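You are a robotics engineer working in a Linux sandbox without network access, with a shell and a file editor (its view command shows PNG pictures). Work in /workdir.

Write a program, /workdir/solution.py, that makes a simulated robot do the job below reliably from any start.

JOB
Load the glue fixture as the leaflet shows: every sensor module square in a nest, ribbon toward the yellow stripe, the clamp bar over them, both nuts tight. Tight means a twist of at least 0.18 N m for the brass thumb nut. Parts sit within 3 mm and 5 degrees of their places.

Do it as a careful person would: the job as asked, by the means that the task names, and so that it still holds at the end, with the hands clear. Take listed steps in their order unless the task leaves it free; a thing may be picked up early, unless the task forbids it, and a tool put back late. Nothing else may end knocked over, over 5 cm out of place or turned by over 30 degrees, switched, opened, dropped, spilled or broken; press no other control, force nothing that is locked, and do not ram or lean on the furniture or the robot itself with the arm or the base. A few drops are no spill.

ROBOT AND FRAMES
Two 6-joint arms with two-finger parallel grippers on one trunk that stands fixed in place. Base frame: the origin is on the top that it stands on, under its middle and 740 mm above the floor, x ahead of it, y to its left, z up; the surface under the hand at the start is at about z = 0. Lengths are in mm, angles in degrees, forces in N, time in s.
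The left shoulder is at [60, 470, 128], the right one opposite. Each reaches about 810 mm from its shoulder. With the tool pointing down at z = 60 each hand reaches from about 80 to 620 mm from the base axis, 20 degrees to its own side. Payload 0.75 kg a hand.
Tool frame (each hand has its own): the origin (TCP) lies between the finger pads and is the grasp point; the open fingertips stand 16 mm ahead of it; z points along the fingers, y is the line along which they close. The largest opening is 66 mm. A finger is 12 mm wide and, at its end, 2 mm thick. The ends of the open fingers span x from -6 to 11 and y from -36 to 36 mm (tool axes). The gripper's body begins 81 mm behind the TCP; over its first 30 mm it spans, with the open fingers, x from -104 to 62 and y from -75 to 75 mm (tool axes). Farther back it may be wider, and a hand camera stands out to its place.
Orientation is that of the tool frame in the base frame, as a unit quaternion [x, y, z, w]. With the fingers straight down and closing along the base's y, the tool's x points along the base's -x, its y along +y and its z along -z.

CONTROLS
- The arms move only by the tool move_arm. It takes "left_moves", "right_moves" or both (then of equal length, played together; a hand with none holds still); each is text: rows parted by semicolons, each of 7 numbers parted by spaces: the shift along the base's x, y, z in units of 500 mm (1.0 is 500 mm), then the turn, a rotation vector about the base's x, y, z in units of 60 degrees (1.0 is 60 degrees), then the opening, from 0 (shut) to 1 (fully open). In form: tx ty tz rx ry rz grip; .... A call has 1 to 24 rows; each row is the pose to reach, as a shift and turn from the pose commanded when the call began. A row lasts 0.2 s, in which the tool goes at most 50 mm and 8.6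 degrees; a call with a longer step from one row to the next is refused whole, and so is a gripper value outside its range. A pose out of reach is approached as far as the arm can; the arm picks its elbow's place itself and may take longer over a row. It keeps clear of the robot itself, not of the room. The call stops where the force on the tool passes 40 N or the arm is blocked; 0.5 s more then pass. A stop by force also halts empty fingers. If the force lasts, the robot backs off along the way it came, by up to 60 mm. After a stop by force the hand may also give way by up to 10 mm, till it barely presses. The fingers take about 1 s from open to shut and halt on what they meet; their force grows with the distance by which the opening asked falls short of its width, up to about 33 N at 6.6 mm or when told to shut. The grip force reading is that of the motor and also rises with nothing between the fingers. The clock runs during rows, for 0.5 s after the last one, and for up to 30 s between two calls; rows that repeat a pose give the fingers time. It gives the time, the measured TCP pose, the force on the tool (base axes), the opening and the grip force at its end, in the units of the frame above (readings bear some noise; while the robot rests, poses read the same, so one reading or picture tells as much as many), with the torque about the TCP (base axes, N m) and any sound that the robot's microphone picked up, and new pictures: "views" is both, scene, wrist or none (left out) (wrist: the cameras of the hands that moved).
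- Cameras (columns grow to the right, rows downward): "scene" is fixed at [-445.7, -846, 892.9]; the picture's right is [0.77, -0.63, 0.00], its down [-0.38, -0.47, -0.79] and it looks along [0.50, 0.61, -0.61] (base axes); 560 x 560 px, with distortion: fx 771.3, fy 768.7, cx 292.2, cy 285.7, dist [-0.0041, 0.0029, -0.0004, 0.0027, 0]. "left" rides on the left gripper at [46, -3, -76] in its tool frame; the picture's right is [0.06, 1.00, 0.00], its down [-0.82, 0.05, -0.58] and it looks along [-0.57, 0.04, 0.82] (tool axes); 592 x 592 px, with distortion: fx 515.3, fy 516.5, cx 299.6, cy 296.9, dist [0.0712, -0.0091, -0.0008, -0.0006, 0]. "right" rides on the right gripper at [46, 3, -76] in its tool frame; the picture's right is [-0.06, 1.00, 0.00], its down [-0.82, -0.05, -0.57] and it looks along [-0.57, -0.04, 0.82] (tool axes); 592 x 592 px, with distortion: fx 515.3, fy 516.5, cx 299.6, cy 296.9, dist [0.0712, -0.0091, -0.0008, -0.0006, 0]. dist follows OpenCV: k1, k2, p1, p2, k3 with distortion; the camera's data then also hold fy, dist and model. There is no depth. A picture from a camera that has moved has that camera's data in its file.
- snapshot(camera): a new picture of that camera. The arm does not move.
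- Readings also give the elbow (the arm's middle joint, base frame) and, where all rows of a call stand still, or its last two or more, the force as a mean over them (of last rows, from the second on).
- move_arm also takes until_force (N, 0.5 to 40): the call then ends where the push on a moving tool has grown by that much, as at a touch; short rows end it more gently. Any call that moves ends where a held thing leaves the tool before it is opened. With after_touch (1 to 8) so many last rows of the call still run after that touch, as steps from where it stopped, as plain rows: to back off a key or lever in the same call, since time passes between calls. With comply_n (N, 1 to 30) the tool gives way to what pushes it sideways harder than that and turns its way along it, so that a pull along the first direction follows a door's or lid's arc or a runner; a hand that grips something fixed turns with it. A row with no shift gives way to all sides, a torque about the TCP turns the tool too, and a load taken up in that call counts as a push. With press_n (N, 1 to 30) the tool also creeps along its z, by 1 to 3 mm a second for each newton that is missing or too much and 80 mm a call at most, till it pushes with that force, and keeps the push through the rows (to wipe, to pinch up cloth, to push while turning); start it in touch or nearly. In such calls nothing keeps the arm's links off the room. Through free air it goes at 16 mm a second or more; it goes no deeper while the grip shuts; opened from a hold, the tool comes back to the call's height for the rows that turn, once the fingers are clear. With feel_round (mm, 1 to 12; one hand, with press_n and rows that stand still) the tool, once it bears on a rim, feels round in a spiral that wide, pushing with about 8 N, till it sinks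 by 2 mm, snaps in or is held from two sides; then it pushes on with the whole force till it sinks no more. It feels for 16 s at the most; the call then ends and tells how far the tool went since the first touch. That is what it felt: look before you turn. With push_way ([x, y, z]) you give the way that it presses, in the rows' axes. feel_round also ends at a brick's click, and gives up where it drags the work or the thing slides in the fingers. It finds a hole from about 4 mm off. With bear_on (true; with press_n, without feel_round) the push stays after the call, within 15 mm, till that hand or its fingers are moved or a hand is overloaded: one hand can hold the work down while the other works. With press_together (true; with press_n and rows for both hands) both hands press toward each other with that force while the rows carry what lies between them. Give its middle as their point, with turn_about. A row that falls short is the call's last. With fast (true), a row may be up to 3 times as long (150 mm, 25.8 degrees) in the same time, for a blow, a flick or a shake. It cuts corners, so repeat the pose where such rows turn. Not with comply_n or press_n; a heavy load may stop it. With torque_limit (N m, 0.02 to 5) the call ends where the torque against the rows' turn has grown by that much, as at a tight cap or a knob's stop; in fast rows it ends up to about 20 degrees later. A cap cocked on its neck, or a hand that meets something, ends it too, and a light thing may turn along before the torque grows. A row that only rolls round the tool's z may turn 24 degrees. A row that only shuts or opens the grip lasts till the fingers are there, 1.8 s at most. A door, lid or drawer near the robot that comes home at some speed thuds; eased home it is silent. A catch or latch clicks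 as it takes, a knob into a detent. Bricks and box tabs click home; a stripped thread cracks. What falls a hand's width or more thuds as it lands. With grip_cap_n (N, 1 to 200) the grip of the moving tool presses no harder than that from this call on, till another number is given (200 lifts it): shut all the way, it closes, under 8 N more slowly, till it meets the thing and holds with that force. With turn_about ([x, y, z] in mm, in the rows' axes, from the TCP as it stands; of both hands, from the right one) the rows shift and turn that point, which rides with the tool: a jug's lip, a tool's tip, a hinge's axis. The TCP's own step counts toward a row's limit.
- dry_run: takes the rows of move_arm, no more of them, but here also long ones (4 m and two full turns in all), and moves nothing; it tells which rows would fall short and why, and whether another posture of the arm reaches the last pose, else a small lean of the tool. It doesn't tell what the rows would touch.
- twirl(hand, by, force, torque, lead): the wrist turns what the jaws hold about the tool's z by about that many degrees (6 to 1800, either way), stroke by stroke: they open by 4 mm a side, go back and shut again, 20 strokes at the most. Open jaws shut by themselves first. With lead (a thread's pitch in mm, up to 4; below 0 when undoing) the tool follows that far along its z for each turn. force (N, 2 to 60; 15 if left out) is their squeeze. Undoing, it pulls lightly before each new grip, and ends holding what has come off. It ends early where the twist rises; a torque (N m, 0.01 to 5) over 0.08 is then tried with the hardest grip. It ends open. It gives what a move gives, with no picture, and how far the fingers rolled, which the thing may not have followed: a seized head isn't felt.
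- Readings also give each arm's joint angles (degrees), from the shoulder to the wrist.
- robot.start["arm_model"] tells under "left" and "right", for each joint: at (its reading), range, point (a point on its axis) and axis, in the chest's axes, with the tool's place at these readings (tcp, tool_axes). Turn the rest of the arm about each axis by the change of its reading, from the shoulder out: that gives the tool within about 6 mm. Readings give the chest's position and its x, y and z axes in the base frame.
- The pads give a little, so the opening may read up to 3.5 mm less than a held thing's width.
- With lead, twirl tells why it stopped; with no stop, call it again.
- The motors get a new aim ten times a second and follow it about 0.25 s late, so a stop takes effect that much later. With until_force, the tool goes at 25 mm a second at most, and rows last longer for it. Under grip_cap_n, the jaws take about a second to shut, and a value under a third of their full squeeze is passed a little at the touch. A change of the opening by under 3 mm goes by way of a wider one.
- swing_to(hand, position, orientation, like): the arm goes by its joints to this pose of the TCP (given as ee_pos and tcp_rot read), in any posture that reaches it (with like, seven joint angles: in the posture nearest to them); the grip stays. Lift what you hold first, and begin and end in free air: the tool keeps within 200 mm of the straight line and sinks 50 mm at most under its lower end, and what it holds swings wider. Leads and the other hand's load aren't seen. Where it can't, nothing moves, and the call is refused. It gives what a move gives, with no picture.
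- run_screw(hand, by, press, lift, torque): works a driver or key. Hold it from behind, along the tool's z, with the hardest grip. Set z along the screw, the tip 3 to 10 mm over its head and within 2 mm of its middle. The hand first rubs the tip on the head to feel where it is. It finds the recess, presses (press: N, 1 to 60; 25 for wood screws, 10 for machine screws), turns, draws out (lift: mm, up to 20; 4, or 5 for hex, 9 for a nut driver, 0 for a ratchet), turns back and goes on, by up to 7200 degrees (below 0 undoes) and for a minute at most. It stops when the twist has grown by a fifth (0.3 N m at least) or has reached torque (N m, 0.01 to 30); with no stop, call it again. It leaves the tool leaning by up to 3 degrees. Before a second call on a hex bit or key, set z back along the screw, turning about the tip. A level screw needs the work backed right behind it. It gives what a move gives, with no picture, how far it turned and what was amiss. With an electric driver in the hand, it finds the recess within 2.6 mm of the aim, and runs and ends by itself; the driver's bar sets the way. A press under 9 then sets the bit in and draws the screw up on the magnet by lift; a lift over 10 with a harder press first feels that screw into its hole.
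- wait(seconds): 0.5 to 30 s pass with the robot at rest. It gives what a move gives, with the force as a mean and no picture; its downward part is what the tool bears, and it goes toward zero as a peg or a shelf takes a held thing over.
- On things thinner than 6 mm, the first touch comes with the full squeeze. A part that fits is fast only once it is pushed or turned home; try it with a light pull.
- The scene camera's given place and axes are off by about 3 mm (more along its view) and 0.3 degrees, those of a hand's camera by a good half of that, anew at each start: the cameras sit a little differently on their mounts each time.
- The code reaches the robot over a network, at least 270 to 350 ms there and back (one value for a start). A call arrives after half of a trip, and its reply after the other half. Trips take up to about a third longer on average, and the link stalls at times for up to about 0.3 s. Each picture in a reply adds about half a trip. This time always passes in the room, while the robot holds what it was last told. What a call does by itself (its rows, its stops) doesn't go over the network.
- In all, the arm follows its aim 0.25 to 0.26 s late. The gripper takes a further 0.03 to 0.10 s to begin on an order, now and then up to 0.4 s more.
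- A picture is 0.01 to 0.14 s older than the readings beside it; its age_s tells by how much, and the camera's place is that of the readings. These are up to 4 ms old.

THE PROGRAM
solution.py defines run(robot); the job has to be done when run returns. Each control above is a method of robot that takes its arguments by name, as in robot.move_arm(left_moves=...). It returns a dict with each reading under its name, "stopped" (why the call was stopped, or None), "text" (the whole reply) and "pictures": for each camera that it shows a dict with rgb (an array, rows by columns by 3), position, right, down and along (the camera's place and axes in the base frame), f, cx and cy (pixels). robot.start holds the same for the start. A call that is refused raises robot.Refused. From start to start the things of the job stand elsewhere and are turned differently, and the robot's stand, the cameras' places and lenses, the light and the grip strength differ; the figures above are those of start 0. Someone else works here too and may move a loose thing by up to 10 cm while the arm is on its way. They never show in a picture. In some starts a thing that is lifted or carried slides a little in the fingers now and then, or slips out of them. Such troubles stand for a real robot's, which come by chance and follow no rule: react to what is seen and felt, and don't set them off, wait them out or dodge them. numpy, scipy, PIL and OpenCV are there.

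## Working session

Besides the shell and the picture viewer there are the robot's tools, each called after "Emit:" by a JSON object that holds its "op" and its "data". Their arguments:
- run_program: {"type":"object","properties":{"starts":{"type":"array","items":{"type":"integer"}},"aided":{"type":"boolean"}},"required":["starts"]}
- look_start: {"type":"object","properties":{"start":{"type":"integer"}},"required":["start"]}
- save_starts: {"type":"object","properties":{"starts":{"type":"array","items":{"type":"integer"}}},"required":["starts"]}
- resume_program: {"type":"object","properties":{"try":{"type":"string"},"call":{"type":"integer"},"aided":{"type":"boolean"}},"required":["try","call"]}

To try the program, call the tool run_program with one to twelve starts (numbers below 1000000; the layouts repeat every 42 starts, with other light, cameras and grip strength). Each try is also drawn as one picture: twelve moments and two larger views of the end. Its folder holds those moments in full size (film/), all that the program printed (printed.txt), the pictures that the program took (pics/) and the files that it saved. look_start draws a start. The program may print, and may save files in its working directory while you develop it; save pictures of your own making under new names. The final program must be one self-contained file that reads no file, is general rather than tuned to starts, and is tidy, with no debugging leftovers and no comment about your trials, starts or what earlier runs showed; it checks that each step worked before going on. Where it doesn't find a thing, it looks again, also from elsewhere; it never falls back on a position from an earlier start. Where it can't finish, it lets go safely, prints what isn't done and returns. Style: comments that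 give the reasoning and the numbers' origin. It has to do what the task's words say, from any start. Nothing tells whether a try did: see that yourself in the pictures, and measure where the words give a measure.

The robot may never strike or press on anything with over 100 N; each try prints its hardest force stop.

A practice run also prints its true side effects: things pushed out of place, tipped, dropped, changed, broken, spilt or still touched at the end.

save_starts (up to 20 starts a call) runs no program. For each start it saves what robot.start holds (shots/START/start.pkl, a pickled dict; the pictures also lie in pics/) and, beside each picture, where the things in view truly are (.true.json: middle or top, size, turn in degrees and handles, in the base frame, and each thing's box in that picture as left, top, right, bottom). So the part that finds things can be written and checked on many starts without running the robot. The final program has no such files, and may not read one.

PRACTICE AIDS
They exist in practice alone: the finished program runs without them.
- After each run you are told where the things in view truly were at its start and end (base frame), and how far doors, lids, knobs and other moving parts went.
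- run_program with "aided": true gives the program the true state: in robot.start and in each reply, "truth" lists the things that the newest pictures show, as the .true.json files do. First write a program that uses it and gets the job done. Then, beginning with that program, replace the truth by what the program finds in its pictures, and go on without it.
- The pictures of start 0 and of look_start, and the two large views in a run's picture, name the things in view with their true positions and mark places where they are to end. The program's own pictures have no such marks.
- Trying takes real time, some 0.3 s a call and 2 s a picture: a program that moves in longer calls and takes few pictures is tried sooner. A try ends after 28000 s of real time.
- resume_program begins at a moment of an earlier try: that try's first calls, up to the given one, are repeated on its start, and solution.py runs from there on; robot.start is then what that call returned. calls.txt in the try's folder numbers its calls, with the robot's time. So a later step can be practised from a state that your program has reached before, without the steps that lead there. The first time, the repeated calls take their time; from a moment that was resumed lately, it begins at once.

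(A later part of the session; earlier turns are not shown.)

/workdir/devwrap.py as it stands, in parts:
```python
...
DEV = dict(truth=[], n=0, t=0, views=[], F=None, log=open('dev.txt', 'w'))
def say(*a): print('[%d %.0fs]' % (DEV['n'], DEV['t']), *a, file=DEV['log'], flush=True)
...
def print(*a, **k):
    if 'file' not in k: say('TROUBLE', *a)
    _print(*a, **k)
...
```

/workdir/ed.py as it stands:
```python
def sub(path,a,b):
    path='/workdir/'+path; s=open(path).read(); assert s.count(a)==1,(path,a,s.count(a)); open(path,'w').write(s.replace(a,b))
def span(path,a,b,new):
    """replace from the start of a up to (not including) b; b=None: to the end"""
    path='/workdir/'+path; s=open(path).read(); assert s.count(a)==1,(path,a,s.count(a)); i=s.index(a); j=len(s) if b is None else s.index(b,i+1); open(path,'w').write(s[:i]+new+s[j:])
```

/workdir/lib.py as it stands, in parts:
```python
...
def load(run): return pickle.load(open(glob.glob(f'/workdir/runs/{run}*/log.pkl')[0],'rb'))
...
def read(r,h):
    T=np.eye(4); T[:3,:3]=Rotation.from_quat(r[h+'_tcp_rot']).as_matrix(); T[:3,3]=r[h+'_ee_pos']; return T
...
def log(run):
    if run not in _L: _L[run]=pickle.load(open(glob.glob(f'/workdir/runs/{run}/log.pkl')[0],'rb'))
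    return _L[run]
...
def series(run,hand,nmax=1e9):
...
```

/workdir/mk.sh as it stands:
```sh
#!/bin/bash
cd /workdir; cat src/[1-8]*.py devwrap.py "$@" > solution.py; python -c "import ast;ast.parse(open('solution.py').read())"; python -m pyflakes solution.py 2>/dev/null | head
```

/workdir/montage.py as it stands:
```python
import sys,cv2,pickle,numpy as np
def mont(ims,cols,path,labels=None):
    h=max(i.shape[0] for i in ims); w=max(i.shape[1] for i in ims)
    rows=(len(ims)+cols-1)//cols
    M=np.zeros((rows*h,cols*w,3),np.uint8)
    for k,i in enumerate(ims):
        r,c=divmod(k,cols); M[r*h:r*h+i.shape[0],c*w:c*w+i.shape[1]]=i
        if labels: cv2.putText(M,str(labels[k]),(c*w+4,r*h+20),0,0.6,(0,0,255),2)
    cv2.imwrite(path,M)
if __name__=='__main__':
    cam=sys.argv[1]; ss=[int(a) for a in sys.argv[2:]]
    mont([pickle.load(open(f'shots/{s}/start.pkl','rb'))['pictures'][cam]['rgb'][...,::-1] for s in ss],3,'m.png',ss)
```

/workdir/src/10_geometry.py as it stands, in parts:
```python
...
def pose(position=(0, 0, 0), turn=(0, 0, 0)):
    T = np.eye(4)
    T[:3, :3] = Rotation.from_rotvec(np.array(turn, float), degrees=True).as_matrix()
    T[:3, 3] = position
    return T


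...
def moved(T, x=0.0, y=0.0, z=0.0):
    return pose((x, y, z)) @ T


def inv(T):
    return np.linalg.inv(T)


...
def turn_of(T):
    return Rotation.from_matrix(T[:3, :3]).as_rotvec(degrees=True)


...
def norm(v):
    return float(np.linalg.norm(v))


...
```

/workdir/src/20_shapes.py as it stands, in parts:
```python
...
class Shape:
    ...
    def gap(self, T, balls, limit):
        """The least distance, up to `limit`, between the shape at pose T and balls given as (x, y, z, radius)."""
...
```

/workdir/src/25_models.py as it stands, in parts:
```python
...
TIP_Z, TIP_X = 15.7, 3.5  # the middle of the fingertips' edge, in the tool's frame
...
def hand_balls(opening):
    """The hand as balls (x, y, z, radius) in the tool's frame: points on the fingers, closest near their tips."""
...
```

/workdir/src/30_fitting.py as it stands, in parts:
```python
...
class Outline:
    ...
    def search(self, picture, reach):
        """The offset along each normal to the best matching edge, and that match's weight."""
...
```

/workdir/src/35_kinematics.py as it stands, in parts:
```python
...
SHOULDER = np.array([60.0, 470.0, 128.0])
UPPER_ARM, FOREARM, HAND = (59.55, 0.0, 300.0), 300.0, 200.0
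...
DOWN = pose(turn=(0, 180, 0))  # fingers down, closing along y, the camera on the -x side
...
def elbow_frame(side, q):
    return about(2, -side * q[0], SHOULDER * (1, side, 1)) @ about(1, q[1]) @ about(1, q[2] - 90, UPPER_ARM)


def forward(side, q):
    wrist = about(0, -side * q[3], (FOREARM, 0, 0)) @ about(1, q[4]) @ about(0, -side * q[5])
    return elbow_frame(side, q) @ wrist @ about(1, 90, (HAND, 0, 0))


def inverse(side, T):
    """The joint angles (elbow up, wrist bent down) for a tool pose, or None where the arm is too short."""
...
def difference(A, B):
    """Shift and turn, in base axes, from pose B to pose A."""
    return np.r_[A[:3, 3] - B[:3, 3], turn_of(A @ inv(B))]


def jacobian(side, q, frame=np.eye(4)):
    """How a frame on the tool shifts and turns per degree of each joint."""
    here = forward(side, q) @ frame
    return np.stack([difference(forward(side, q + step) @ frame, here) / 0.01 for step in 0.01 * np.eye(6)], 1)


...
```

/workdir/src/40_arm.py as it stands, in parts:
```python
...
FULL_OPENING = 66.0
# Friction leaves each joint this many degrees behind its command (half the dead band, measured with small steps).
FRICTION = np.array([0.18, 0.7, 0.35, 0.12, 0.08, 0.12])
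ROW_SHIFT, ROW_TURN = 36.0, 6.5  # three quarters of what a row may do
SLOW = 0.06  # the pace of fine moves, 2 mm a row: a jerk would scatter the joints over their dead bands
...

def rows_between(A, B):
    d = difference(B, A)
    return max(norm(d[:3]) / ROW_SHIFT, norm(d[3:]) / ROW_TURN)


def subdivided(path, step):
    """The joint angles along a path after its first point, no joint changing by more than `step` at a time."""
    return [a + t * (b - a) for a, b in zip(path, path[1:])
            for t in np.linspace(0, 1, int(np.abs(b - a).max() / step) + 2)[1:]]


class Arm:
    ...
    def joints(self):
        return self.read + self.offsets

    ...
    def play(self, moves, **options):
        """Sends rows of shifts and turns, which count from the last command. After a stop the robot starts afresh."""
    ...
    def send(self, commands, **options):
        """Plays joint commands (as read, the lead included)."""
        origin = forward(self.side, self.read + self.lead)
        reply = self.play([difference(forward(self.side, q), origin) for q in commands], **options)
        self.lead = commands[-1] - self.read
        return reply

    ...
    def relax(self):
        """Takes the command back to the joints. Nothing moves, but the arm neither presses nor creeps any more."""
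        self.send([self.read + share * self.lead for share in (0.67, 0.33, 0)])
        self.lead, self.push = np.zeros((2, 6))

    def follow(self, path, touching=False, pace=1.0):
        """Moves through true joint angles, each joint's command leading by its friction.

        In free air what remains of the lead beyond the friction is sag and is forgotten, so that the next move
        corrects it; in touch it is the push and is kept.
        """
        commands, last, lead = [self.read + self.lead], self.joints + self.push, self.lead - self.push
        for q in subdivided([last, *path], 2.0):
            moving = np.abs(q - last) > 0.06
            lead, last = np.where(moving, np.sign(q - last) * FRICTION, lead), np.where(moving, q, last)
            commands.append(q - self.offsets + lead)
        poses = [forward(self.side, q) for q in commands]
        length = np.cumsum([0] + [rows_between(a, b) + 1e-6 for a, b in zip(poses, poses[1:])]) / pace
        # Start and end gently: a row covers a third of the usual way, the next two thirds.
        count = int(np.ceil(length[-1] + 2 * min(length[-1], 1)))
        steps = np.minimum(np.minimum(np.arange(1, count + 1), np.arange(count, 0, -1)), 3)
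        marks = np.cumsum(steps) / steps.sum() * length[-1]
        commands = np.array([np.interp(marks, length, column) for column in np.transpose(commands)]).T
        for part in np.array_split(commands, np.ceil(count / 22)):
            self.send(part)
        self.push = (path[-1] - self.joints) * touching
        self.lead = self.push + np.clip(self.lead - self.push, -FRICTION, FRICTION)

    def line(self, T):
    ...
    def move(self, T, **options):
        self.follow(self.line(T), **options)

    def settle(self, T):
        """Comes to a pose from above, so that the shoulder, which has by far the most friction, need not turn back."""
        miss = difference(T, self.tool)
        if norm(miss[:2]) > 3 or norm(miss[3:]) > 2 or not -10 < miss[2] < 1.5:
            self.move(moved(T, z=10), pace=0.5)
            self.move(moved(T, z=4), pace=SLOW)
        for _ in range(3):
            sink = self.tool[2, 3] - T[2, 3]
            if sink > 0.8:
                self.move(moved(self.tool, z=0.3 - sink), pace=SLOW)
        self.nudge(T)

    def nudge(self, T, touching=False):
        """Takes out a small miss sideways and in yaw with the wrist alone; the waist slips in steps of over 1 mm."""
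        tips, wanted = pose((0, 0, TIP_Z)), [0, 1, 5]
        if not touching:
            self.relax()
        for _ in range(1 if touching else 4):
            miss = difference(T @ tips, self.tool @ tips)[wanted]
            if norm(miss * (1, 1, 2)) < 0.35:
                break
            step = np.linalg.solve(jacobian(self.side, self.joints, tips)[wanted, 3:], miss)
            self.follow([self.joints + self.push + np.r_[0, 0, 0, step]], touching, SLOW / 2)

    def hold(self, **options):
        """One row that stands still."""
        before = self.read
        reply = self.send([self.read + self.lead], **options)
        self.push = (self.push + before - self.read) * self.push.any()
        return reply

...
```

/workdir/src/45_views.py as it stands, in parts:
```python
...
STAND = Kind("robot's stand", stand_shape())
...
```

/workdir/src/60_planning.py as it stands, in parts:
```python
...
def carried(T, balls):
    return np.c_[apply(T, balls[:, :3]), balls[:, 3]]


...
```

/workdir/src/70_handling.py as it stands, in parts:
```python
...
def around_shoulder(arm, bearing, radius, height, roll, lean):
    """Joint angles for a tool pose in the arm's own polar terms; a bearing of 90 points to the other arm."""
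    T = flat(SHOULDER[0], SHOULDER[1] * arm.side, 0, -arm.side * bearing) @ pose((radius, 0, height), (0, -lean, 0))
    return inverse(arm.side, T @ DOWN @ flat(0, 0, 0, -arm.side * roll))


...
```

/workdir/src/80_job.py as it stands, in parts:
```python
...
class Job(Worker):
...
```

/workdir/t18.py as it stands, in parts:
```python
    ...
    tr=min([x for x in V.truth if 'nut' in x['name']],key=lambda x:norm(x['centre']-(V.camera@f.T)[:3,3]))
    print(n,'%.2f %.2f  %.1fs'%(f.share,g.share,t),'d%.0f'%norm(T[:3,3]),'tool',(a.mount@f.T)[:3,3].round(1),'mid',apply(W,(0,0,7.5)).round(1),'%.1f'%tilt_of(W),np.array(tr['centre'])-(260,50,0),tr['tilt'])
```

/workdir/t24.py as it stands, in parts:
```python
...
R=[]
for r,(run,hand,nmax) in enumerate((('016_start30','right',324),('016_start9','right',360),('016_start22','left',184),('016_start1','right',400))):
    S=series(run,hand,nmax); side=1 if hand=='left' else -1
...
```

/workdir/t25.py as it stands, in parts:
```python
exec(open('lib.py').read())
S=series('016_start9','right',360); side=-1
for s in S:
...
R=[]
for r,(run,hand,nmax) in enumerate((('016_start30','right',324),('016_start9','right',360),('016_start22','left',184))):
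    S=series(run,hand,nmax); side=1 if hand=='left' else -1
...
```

View /workdir/tmp.png

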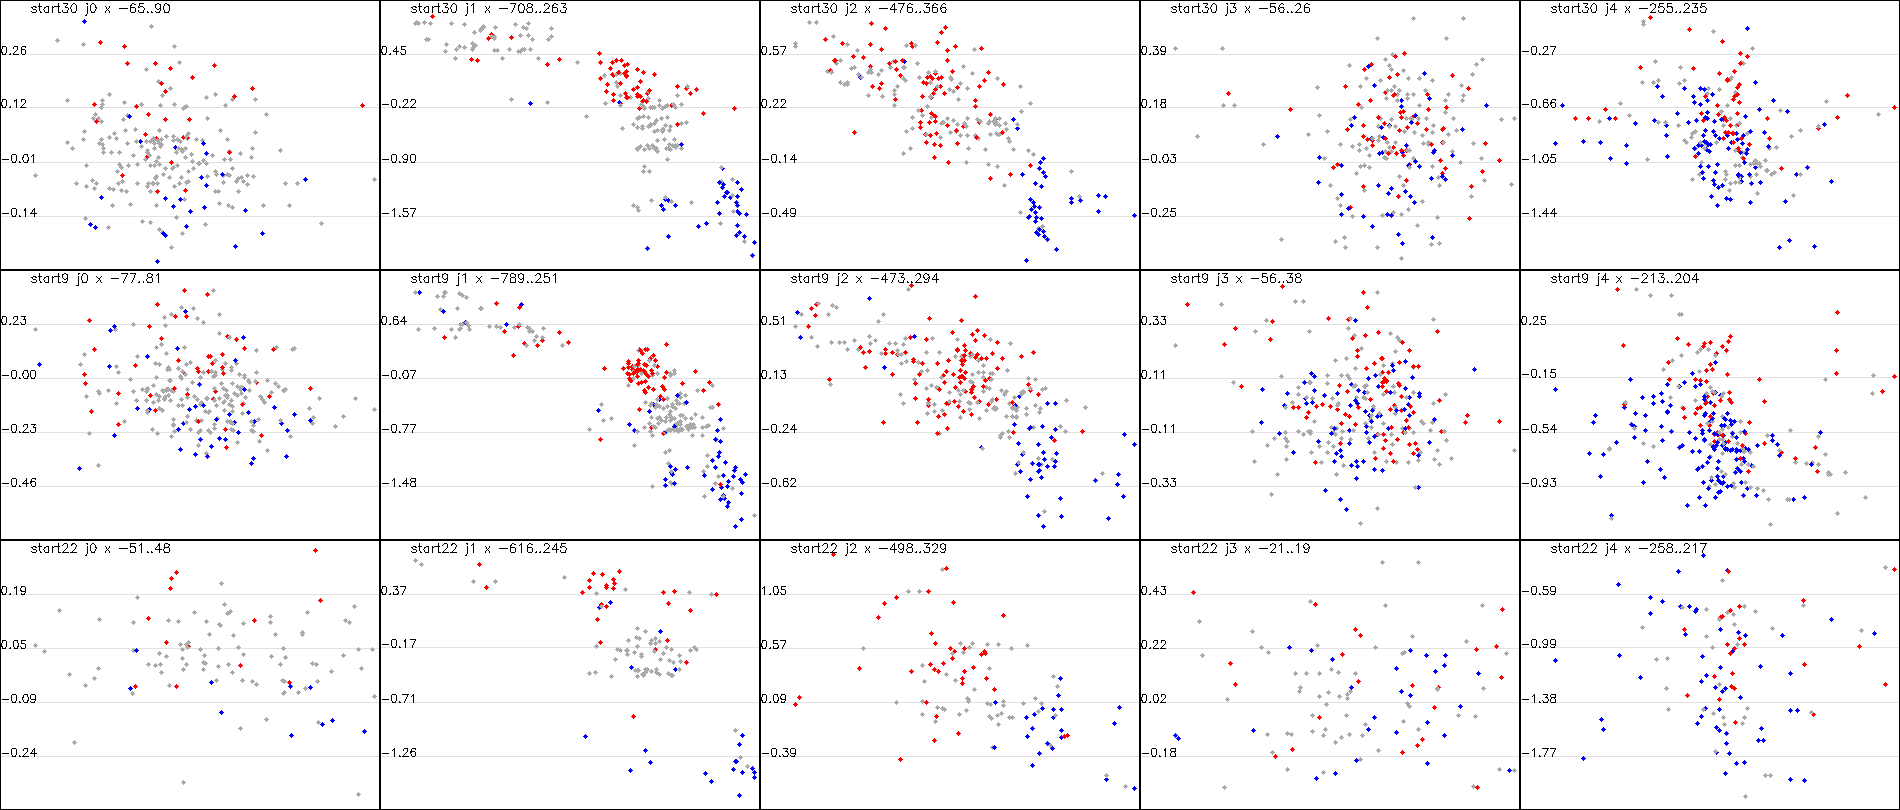

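```bash
cd /workdir && cat > t26.py <<'E'
exec(open('lib.py').read())
from scipy.optimize import least_squares
def feats(side,q):
    E=elbow_frame(side,q); T=forward(side,q); u=np.array([np.cos(np.radians(q[0])),-side*np.sin(np.radians(q[0])),0]); o=SHOULDER*(1,side,1)
    w=T[:3,3]-HAND*T[:3,2]
    return np.array([(E[:3,3]-o)@u,(w-E[:3,3])@u,(T[:3,3]-w)@u, -T[:3,0]@u*100])/300
def calls(run,hand,nmax,d0):
    L=log(run); side=1 if hand=='left' else -1
    C=DOWN.copy(); C[:3,3]=L['start'][hand+'_ee_pos']+d0; out=[]
    for n,h,rows,t,j,p,st,F in L['calls']:
        if h!=hand: continue
        if n>nmax or st: break
        Cs=[pose(C[:3,3]+d[:3],d[3:])@pose(turn=turn_of(C)) for d in rows[:,:6]*np.repeat((500,60),3)]
        q=np.delete(j,2); q=q+np.linalg.pinv(jacobian(side,q)[:3])@(p-forward(side,q)[:3,3])
        out.append(dict(n=n,cmd=np.array([inverse(side,c) for c in [C]+Cs]),q=q,F=np.array(F),f=feats(side,q),Ji=np.linalg.inv(jacobian(side,q))[:,:3],z=p[2],op=rows[-1,6])); C=Cs[-1]
    return out
runs=(('016_start30','right',324),('016_start9','right',340),('016_start22','left',184),('016_start1','right',300),('016_start1','left',300),('016_start30','left',324),('016_start9','left',340),('016_start22','right',184))
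data=[]
for r,(run,hand,nmax) in enumerate(runs):
    C=calls(run,hand,nmax,np.zeros(3))
    for a,b in zip(C,C[1:]):
        dq=b['q']-a['q']; dc=np.diff(b['cmd'],axis=0)
        if b['F'][2]>6.5 or a['F'][2]>6.5: continue
        last=dc[-2:].sum(0)
        data.append((r,b['n'],b['cmd'][-1]-b['q'],dq,last,b['f'],b['Ji'],np.abs(dc).max(0),dc.sum(0),np.abs(dc).sum(0)))
pickle.dump(data,open('lagdata.pkl','wb'))
r=np.array([d[0] for d in data]); lag,dq,last,f,Ji,vmax,tot,ab=(np.array([d[k] for d in data]) for k in range(2,10))
ok=(np.abs(dq)>.15)&(np.sign(dq)==np.sign(last))&(np.abs(tot)>.8*ab)
s=np.sign(dq)
def res(x,full=False):
    d0=x[:3*len(runs)].reshape(-1,3); p=x[3*len(runs):]; L=lag+np.einsum('nij,nj->ni',Ji,d0[r])
    g1=f[:,:3]@p[:3]; g2=f[:,1:3]@p[3:5]; g4=f[:,2:4]@p[5:7]
    pred=np.stack([s[:,0]*p[7], -g1+s[:,1]*(p[8]+p[9]*np.abs(g1)), -g2+s[:,2]*(p[10]+p[11]*np.abs(g2)), s[:,3]*p[12], -g4+s[:,4]*p[13], s[:,5]*p[14]],1)
    e=(L-pred)
    return e if full else np.r_[e[ok]*np.broadcast_to([2,1,1,.5,.5,.3],e.shape)[ok],.002*x]
x=least_squares(res,np.r_[np.zeros(3*len(runs)),np.full(15,.3)],loss='soft_l1',f_scale=.1).x
print(x[:3*len(runs)].reshape(-1,3)); print(x[3*len(runs):])
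e=res(x,True)
for k in range(6):
    for name,m in (('slow',vmax[:,k]<.5),('fast',vmax[:,k]>=.5)):
        mm=ok[:,k]&m; print(k,name,mm.sum(),'rms %.2f'%e[mm,k].std(),'mean along %.2f'%(e*s)[mm,k].mean(),np.percentile((e*s)[mm,k],[2,16,84,98]))
for i in range(len(runs)):
    mm=ok[:,1]&(r==i); print(runs[i],mm.sum(),'%.2f %.2f'%((e*s)[mm,1].mean(),e[mm,1].std()))
E
python t26.py
```

```text
[[ 0.21 -0.16  4.65]
 [-0.14  0.13  2.64]
 [-0.05  0.49  8.18]
 [ 0.1  -0.35  9.33]
 [-0.64  0.66  5.45]
 [-2.38  1.37  9.13]
 [ 0.59  0.54  5.02]
 [ 0.08  0.13  7.41]]
[ 0.92  0.6   0.27  0.45  0.16  0.32 -0.2   0.16  0.16  0.57  0.26  0.29  0.09  0.17  0.11]
0 slow 95 rms 0.11 mean along -0.01 [-0.24 -0.12  0.11  0.17]
0 fast 114 rms 0.27 mean along 0.04 [-0.52 -0.15  0.25  0.78]
1 slow 125 rms 0.19 mean along -0.01 [-0.3  -0.16  0.15  0.31]
1 fast 257 rms 0.16 mean along 0.01 [-0.29 -0.16  0.14  0.36]
2 slow 174 rms 0.24 mean along -0.03 [-0.47 -0.24  0.16  0.47]
2 fast 229 rms 0.27 mean along 0.02 [-0.57 -0.22  0.22  0.65]
3 slow 257 rms 0.27 mean along -0.03 [-0.8  -0.25  0.2   0.55]
3 fast 46 rms 0.28 mean along 0.10 [-0.39 -0.17  0.33  0.68]
4 slow 270 rms 0.27 mean along -0.02 [-0.57 -0.27  0.23  0.52]
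4 fast 256 rms 0.28 mean along 0.03 [-0.55 -0.23  0.28  0.63]
5 slow 250 rms 0.30 mean along -0.04 [-0.69 -0.37  0.27  0.7 ]
5 fast 138 rms 0.27 mean along 0.07 [-0.56 -0.25  0.39  0.63]
('016_start30', 'right', 324) 81 0.00 0.12
('016_start9', 'right', 340) 87 -0.00 0.15
('016_start22', 'left', 184) 42 -0.02 0.18
('016_start1', 'right', 300) 37 0.04 0.15
('016_start1', 'left', 300) 62 -0.02 0.14
('016_start30', 'left', 324) 25 0.03 0.27
('016_start9', 'left', 340) 23 -0.03 0.13
('016_start22', 'right', 184) 25 0.01 0.28
```

```bash
cd /workdir && cp -r src src_016 && cat > e1.py <<'E'
from ed import *
f='src/40_arm.py'
span(f,'# Friction leaves each joint','ROW_SHIFT, ROW_TURN','')
sub(f,'''def rows_between(A, B):''','''def sag(q):
    """By how many degrees the arm's weight bends each joint. This and `friction` are fitted to their lag in free air."""
    upper, fore = np.sin(np.radians([q[1] + 11, q[1] + q[2]]))  # the links' levers
    return np.array([0, 0.94 * upper + 0.6 * fore, 0.45 * fore, 0, 0, 0])


def friction(q):
    """Half of each joint's dead band, which widens with its load; a tenth is left off, so that moves end short."""
    return 0.9 * (np.array([0.17, 0.16, 0.26, 0.11, 0.12, 0.12]) + np.array([0, 0.57, 0.29, 0, 0, 0]) * np.abs(sag(q)))


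def rows_between(A, B):''')
sub(f,'''        origin = forward(self.side, self.read + self.lead)
        reply = self.play([difference(forward(self.side, q), origin) for q in commands], **options)
''','''        origin, *poses = [forward(self.side, q - sag(q)) for q in [self.read + self.lead, *commands]]
        reply = self.play([difference(T, origin) for T in poses], **options)
''')
span(f,'''        In free air what remains''','''        poses = [forward(self.side, q) for q in commands]''','''        In touch, the way that was not gone is kept as the push. In free air it is forgotten, so that the next move
        corrects it.
        """
        before, commands, last, way = self.read, [self.read + self.lead], self.joints + self.push, np.zeros(6)
        for q in subdivided([last, *path], 2.0):
            moving = np.abs(q - last) > np.maximum(0.05, friction(q) / 5)
            way, last = np.where(moving, np.sign(q - last), way), np.where(moving, q, last)
            commands.append(q - self.offsets + np.where(way, way * friction(q), self.lead - self.push))
''')
sub(f,'''        self.lead = self.push + np.clip(self.lead - self.push, -FRICTION, FRICTION)
''','''        # A joint that has slid stands at the edge of its dead band, wherever it has come to rest.
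        band, slid = friction(self.read), way * (self.read - before) > 0.15
        self.lead = self.push + np.where(slid, way * band, np.clip(self.lead - self.push, -band, band))
''')
span(f,'    def settle(self, T):','    def hold(self','''    def settle(self, T):
        """Comes to a pose from above: with the whole arm to within a few mm, and then finely."""
        for _ in range(2):
            miss = difference(T, self.tool)
            if norm(miss[:2]) > 2.5 or norm(miss[3:]) > 1.5 or not -7 < miss[2] < 3:
                self.move(moved(T, z=4), pace=2 * SLOW)
        self.nudge(T)

    def nudge(self, T, touching=False):
        """Takes out a small miss of the fingertips with the wrist, and in height with the elbow.

        The waist and the shoulder are left alone, since they slip in steps of 1 to 2 mm.
        """
        tips = pose((0, 0, TIP_Z))
        if not touching:
            self.relax()
        for _ in range(1 if touching else 7):
            miss = difference(T @ tips, self.tool @ tips)
            wanted = [0, 1, 5] if touching or abs(miss[2]) < 1 else [0, 1, 2, 5]
            if norm((miss * (1, 1, 1, 0, 0, 2))[wanted]) < 0.4:
                break
            step = np.zeros(6)
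            step[-len(wanted):] = np.linalg.solve(jacobian(self.side, self.joints, tips)[wanted, -len(wanted):], miss[wanted])
            self.follow([self.joints + self.push + step], touching, SLOW / 2)

''')
E
python e1.py; cat > probe.py <<'E'

def dev_main(robot):
    job = DEV['job'] = Job(robot)
    arm = job.arms[1]
    for a in job.arms: a.follow([around_shoulder(a, a.joints[0], 360, 310, -a.joints[5], 0)])
    job.arms[0].follow([around_shoulder(job.arms[0], 0, 280, 300, -60, 10)])
    rng = np.random.default_rng(0)
    for k in range(24):
        T = forward(-1, around_shoulder(arm, rng.uniform(20, 60) , rng.uniform(200, 470) if k % 2 else rng.uniform(200, 380), 90, rng.uniform(-150, 150), 0))
        if k % 3 == 0: T = forward(-1, around_shoulder(arm, rng.uniform(62, 70) , rng.uniform(450, 540), 90, rng.uniform(-150, 150), 0))
        path = subdivided([arm.joints, inverse(-1, moved(T, z=60))], 4)
        arm.follow([inverse(-1, moved(forward(-1, q), z=150 - forward(-1, q)[2, 3])) if k else q for q in path])
        say('R', round(norm(T[:2, 3] - (60, -470))), 'travel', difference(moved(T, z=60), arm.tool))
        arm.hold(); arm.move(moved(T, z=28), pace=.6); say('  down', difference(moved(T, z=28), arm.tool))
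        n = DEV['n']; arm.hold(); arm.settle(T); say('  calls', DEV['n'] - n); arm.hold(); arm.hold(); say('  later', difference(T, arm.tool))
        arm.move(moved(T, z=60), pace=.5); say('  up', difference(moved(T, z=60), arm.tool))
    arm.follow([around_shoulder(arm, 60, 400, 310, 0, 0)])
    out = []
    origin = forward(arm.side, arm.read + arm.lead)
    for k in range(200):
        z, roll, lean = rng.choice((20, 35, 55, 85)), rng.uniform(-160, 160), rng.choice((0, 0, 12, -12, 24, -24))
        a = np.radians(rng.uniform(-90, 70)); radii = np.r_[250, np.arange(200, 64, -6)]
        P = []
        for r in radii:
            x, y = r * np.cos(a) - 60, r * np.sin(a) + 470
            q = around_shoulder(arm, np.degrees(np.arctan2(y, x)), np.hypot(x, y), z, roll, 0)
            if q is not None: P.append(forward(arm.side, q) @ pose(turn=(0, lean, 0)))
        if len(P) < 20: continue
        rows = np.c_[np.array([difference(T, origin) for T in P]) / np.repeat((500, 60), 3), np.full(len(P), .6)]
        try: r = robot.dry_run(right_moves=";".join(" ".join(f"{v:.5f}" for v in row) for row in rows))
        except Exception as e: say('refused', e); continue
        out.append((z, roll, lean, a, radii, P, r['text'], r.get('right hand would fall short')))
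    pickle.dump(out, open('dry.pkl', 'wb'))
E
./mk.sh probe.py
```

```text
(no output)
```

Emit:
{"op": "run_program", "data": {"starts": [0], "aided": true}}

```text
start 0: the program ran to its end; ended at 804 s after 553 calls; force stops 0; side effects: none; picture: runs/020_start0/film.png
truly, at the start (base frame, mm): sensor module middle [411.0, 350.0, 14.0], turned 154.0 degrees; sensor module middle [387.0, 274.0, 14.0], turned 154.0 degrees; sensor module middle [372.0, 141.0, 14.0], turned 147.0 degrees; sensor module middle [262.0, 24.0, 33.0], turned -81.0 degrees; clamp bar middle [139.0, -277.0, 4.0], turned -52.0 degrees; brass thumb nut middle [399.0, -199.0, 8.0], turned -47.0 degrees; brass thumb nut middle [369.0, -101.0, 8.0], turned 11.0 degrees; blue carrier tray middle [260.0, 335.0, 4.0], turned -90.0 degrees; leaflet middle [580.0, 61.0, 133.0], turned -88.0 degrees
truly, at the end (base frame, mm): sensor module middle [411.0, 350.0, 14.0], turned 154.0 degrees; sensor module middle [387.0, 274.0, 14.0], turned 154.0 degrees; sensor module middle [372.0, 141.0, 14.0], turned 147.0 degrees; sensor module middle [262.0, 24.0, 33.0], turned -81.0 degrees; clamp bar middle [139.0, -277.0, 4.0], turned -52.0 degrees; brass thumb nut middle [399.0, -199.0, 8.0], turned -47.0 degrees; brass thumb nut middle [369.0, -101.0, 8.0], turned 11.0 degrees; blue carrier tray middle [260.0, 335.0, 4.0], turned -90.0 degrees; leaflet middle [580.0, 61.0, 133.0], turned -88.0 degrees
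```

```bash
cd /workdir && python - <<'E'
import re,numpy as np
np.set_printoptions(precision=1,suppress=True,linewidth=150)
t=open('runs/020_start0/dev.txt').read()
for tag in ('travel','down','nudge from','settled','later','up'):
    a=np.array([np.fromstring(m,sep=' ') for m in re.findall(tag+r' \[([^\]]*)\]',t)])
    print(tag,len(a),'mean',a.mean(0),'sd',a.std(0),'zrange',a[:,2].min(),a[:,2].max(),'xy max',np.hypot(a[:,0],a[:,1]).max().round(1))
print(re.findall(r'calls (\d+)',t))
E
cat > t22.py <<'E'
exec(open('lib.py').read())
import re,collections
D=pickle.load(open('runs/020_start0/dry.pkl','rb'))
print(collections.Counter(re.sub(r'[\d.]+','#',re.search(r'\((.*?);',d[6]).group(1)) if '(' in d[6] else d[6] for d in D)); print(D[0][7])
G=[];F=[]
for z,roll,lean,a,radii,P,text,_ in D:
    m=re.search(r'\(row (\d+): ([^;]*); short by ([\d.]+) mm',text)
    g=[STAND.shape.gap(np.eye(4),carried(T,hand_balls(40)),200) for T in P]
    if not m: F.append(min(g)); continue
    if 'body' not in m.group(2): continue
    k=int(m.group(1))-1
    if k>0: G.append((g[k]+min(float(m.group(3)),6)*(g[k-1]-g[k])/6,z,roll,lean,radii[k]))
G=np.array(G); print(np.percentile(G[:,0],[0,5,25,50,75,95,100]),'free',np.percentile(F,[0,5,25,50]))
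print(G[np.argsort(-G[:,0])[:12]])
E
python t22.py
```

```text
travel 24 mean [-0.4  0.  -1.  -0.1  0.   0. ] sd [1.4 1.1 1.4 0.2 0.2 0.2] zrange -4.7 2.2 xy max 3.5
down 24 mean [ 0.  -0.3 -0.9 -0.1  0.   0. ] sd [1.4 0.9 0.7 0.2 0.2 0.2] zrange -2.1 0.6 xy max 3.3
nudge from 24 mean [ 0.1 -0.4 -3.9  0.  -0.  -0. ] sd [0.7 0.8 0.8 0.1 0.1 0.2] zrange -5.3 -2.1 xy max 2.0
settled 24 mean [ 0.3  0.3  0.1 -0.2  0.2 -0. ] sd [0.7 0.4 0.7 0.3 0.3 0.2] zrange -1.5 1.2 xy max 1.9
later 24 mean [ 0.3  0.2  0.  -0.2  0.2 -0. ] sd [0.7 0.5 0.9 0.3 0.3 0.1] zrange -1.9 1.3 xy max 2.1
up 24 mean [ 0.4 -0.   0.9 -0.  -0.  -0.1] sd [1.  1.1 1.3 0.3 0.2 0.1] zrange -1.7 3.5 xy max 3.1
['6', '10', '10', '10', '10', '6', '10', '10', '10', '10', '9', '10', '6', '7', '10', '10', '9', '10', '10', '10', '8', '10', '10', '10']
Counter({"row #: the arm would meet the robot's body": 122, 'every row is in reach': 31, 'row #: the arm is stretched': 9, 'row #: joint # at its end (# is at the shoulder)': 7, 'row #: joint #, # at its end (# is at the shoulder)': 1})
row 21, 22, 23, 24 (row 21: the arm would meet the robot's body; short by 7.0 mm and 1.0 degrees; no clear posture reaches the last pose from here; it does with the tool turned by [18.0, 23.0, -8.0] degrees about the base axes)
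[-24.62 -13.1   -5.74   1.15   7.11  12.43  16.03] free [-15.97 -10.89  -6.15   1.94]
[[ 16.03  35.    24.23  12.    92.  ]
 [ 15.74  20.   109.76  12.    98.  ]
 [ 15.24  20.   -87.72 -24.    92.  ]
 [ 15.14  20.    83.36  24.    98.  ]
 [ 14.03  20.    -0.01   0.   104.  ]
 [ 13.4   35.   110.12  24.    80.  ]
 [ 12.46  55.   -80.91 -24.    80.  ]
 [ 11.86  55.   153.76  24.    80.  ]
 [ 11.59  20.    68.68  24.    98.  ]
 [ 11.13  20.   120.81  12.    86.  ]
 [ 10.99  35.   -26.5  -24.    74.  ]
 [ 10.71  20.    36.53  24.    98.  ]]
```

```bash
cd /workdir && cat > t27.py <<'E'
exec(open('lib.py').read())
S=series('020_start0','right'); side=-1
prev=None
for s in S:
    if prev is not None and 20<=s[0]<=66: print(s[0],s[4],'dcmd',(s[1]-prev[1]),'dq',s[3],'lag',(s[1]-s[2])[2:])
    prev=s
E
python t27.py
```

```text
20 1 dcmd [ 0. -0.  0. -0.  0. -0.] dq [-0.01 -0.    0.11 -0.   -0.09  0.  ] lag [ 0.71 -0.2  -1.53  0.17]
21 8 dcmd [-0.56  1.73  2.52  0.49 -4.06 -0.02] dq [-0.29  1.72  2.34  0.4  -3.68  0.  ] lag [ 0.88 -0.11 -1.91  0.15]
22 3 dcmd [ 0.15 -0.64 -0.31 -0.1   0.1   0.11] dq [-0.02  0.1   0.    0.09 -0.3   0.  ] lag [ 0.58 -0.3  -1.51  0.26]
23 8 dcmd [ 0.    0.04  1.06 -0.16 -0.98 -0.23] dq [ 0.06  0.    1.01 -0.32 -0.96  0.  ] lag [ 0.62 -0.14 -1.53  0.02]
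24 8 dcmd [-0.   -0.03 -0.93  0.34  0.31 -0.04] dq [ 0.02 -0.05 -0.01  0.21  0.19  0.  ] lag [-0.3  -0.02 -1.41 -0.01]
25 6 dcmd [-0.    0.    0.   -0.33 -0.71  0.02] dq [-0.   -0.03 -0.4  -0.1  -0.03 -0.2 ] lag [ 0.1  -0.24 -2.09  0.21]
26 6 dcmd [ 0.    0.01  0.52 -0.02 -0.22  0.22] dq [-0.04 -0.02 -0.05  0.13 -0.83 -0.1 ] lag [ 0.67 -0.39 -1.48  0.53]
27 8 dcmd [ 0.    0.01  0.31 -0.06  0.79  0.24] dq [-0.01 -0.01  0.41 -0.21  0.51  0.4 ] lag [ 0.57 -0.25 -1.2   0.36]
28 5 dcmd [-0.   -0.    0.    0.37 -0.3  -0.41] dq [-0.02 -0.01  0.03  0.09  0.03  0.  ] lag [ 0.53  0.04 -1.53 -0.05]
29 4 dcmd [ 0.   -0.    0.    0.13 -0.16 -0.23] dq [ 0.03 -0.03  0.02  0.01 -0.34 -0.3 ] lag [ 0.51  0.15 -1.36  0.02]
30 1 dcmd [ 0.  0.  0. -0. -0.  0.] dq [-0.    0.    0.02 -0.    0.01  0.  ] lag [ 0.49  0.15 -1.37  0.02]
31 1 dcmd [0. 0. 0. 0. 0. 0.] dq [-0.04 -0.03  0.06  0.08 -0.05  0.  ] lag [ 0.43  0.07 -1.32  0.02]
32 6 dcmd [ 0.22 -4.28 -7.91 -0.22 11.55  0.42] dq [ 0.11 -3.41 -7.32  0.1  11.14  0.  ] lag [-0.15 -0.25 -0.91  0.44]
33 15 dcmd [  6.64  -4.51   6.72  -0.25  -1.93 -80.98] dq [  6.69  -4.58   5.49  -0.3   -0.96 -80.7 ] lag [ 1.08 -0.19 -1.88  0.16]
34 15 dcmd [  6.36  -4.48   5.73   0.26  -1.28 -81.51] dq [  6.61  -4.56   5.49  -0.1   -1.12 -81.  ] lag [ 1.32  0.16 -2.03 -0.34]
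35 1 dcmd [-0. -0.  0.  0. -0. -0.] dq [ 0.07 -0.01  0.01 -0.02  0.02  0.  ] lag [ 1.3   0.18 -2.05 -0.34]
36 4 dcmd [-0.5   3.38  4.2   0.41 -6.17 -0.42] dq [-0.54  2.4   3.98  0.44 -5.81 -0.9 ] lag [ 1.53  0.15 -2.41  0.14]
37 1 dcmd [ 0.  0. -0. -0.  0.  0.] dq [ 0.01 -0.02  0.23  0.   -0.07  0.  ] lag [ 1.29  0.15 -2.34  0.14]
38 8 dcmd [ 0.58  1.68  3.02 -0.42 -4.93  0.75] dq [ 0.52  1.46  3.03 -0.49 -4.86  0.7 ] lag [ 1.28  0.21 -2.41  0.19]
39 3 dcmd [-0.15 -0.56 -0.31  0.1   0.11 -0.11] dq [ 0.02  0.04  0.18 -0.04 -0.14  0.  ] lag [ 0.79  0.36 -2.17  0.08]
40 7 dcmd [-0.    0.04  0.93 -0.29 -1.4   0.43] dq [-0.25 -0.03  0.46  0.23 -1.21  0.  ] lag [ 1.26 -0.15 -2.35  0.51]
41 5 dcmd [-0.   -0.    0.    0.03  0.4  -0.34] dq [-0.01  0.01  0.48 -0.01 -0.17  0.  ] lag [ 0.79 -0.12 -1.78  0.16]
42 6 dcmd [ 0.   -0.02 -0.49  0.23  0.07 -0.16] dq [ 0.07 -0.02 -0.14 -0.01  0.55  0.1 ] lag [ 0.44  0.12 -2.26 -0.09]
43 8 dcmd [-0.    0.    0.   -0.25 -0.96 -0.11] dq [ 0.11 -0.04 -0.   -0.3  -0.98  0.  ] lag [ 0.45  0.17 -2.24 -0.2 ]
44 5 dcmd [ 0.   -0.    0.    0.05  0.48  0.3 ] dq [ 0.    0.   -0.03  0.    0.08  0.  ] lag [ 0.47  0.21 -1.84  0.09]
45 4 dcmd [-0.   -0.    0.    0.04  0.23  0.08] dq [ 0.    0.02 -0.07  0.    0.21  0.  ] lag [ 0.54  0.25 -1.82  0.18]
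46 3 dcmd [ 0.   -0.    0.    0.04  0.12  0.09] dq [ 0.05 -0.03  0.02 -0.02  0.03  0.2 ] lag [ 0.53  0.31 -1.73  0.06]
47 1 dcmd [0. 0. 0. 0. 0. 0.] dq [ 0.   -0.01 -0.   -0.    0.01  0.  ] lag [ 0.53  0.31 -1.74  0.06]
48 1 dcmd [0. 0. 0. 0. 0. 0.] dq [ 0.01 -0.02 -0.01  0.    0.    0.  ] lag [ 0.54  0.3  -1.74  0.06]
49 6 dcmd [-0.32 -4.56 -7.59  0.46 12.21 -0.65] dq [-0.33 -3.78 -7.44  0.48 12.17 -0.7 ] lag [ 0.39  0.28 -1.69  0.11]
50 13 dcmd [  3.44  19.84 -26.02  -0.26   6.88  81.21] dq [  2.87  19.07 -26.13   0.14   7.01  80.9 ] lag [ 0.5  -0.12 -1.82  0.42]
51 13 dcmd [  3.08  18.21 -30.14  -0.37  11.94  81.05] dq [  3.31  18.86 -30.94  -0.29  12.1   80.9 ] lag [ 1.3  -0.19 -1.98  0.56]
52 1 dcmd [-0.  0. -0.  0.  0. -0.] dq [ 0.   -0.   -0.01  0.   -0.01  0.  ] lag [ 1.32 -0.19 -1.96  0.56]
53 4 dcmd [-0.42 -1.62  7.    0.29 -6.59  0.04] dq [-0.26 -0.39  7.1   0.28 -6.81  0.3 ] lag [ 1.22 -0.18 -1.74  0.3 ]
54 1 dcmd [-0.  0. -0.  0.  0. -0.] dq [-0.   -0.06  0.07 -0.   -0.05  0.  ] lag [ 1.15 -0.18 -1.69  0.3 ]
55 11 dcmd [ 0.45  2.44  3.01 -0.38 -3.8  -0.24] dq [ 0.23  0.63  3.41 -0.29 -4.2  -0.1 ] lag [ 0.75 -0.28 -1.3   0.17]
56 3 dcmd [-0.15 -0.85 -0.28  0.1   0.08  0.11] dq [ 0.02 -0.02 -0.    0.11  0.21  0.  ] lag [ 0.47 -0.28 -1.43  0.27]
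57 8 dcmd [ 0.    0.04  1.1  -0.37 -1.05 -0.01] dq [-0.02  0.    1.13 -0.31 -1.38  0.  ] lag [ 0.44 -0.34 -1.11  0.26]
58 8 dcmd [-0.   -0.03 -0.99  0.3   0.61 -0.15] dq [ 0.   -0.05 -0.48  0.    0.65  0.  ] lag [-0.07 -0.04 -1.14  0.12]
59 7 dcmd [ 0.    0.03  0.89  0.1  -0.52 -0.05] dq [ 0.04 -0.03 -0.05  0.01 -0.23  0.  ] lag [ 0.87  0.05 -1.44  0.06]
60 4 dcmd [ 0.    0.01  0.31 -0.   -0.13 -0.  ] dq [-0.01  0.04  0.16  0.19 -0.06  0.  ] lag [ 1.01 -0.14 -1.51  0.06]
61 4 dcmd [ 0.    0.   -0.   -0.16  0.32 -0.02] dq [-0.01 -0.02  0.34 -0.1  -0.05  0.  ] lag [ 0.67 -0.21 -1.14  0.04]
62 6 dcmd [-0.   -0.02 -0.54 -0.05 -0.01 -0.03] dq [-0.   -0.03  0.02  0.   -0.02  0.  ] lag [ 0.11 -0.25 -1.14  0.02]
63 5 dcmd [ 0.   -0.   -0.   -0.05 -0.46 -0.02] dq [ 0.01 -0.01 -0.29  0.    0.11  0.  ] lag [ 0.41 -0.3  -1.71 -0.01]
64 1 dcmd [ 0.  0.  0. -0. -0.  0.] dq [-0.   -0.01 -0.02 -0.   -0.01  0.  ] lag [ 0.43 -0.3  -1.7  -0.01]
65 1 dcmd [ 0.  0.  0.  0.  0. -0.] dq [-0.    0.01 -0.06 -0.    0.03  0.  ] lag [ 0.49 -0.3  -1.73 -0.01]
66 7 dcmd [ -0.26   0.01 -10.43   0.4   11.33  -0.21] dq [ -0.2   -0.36 -10.75   0.3   11.08  -0.4 ] lag [ 0.81 -0.2  -1.48  0.18]
```

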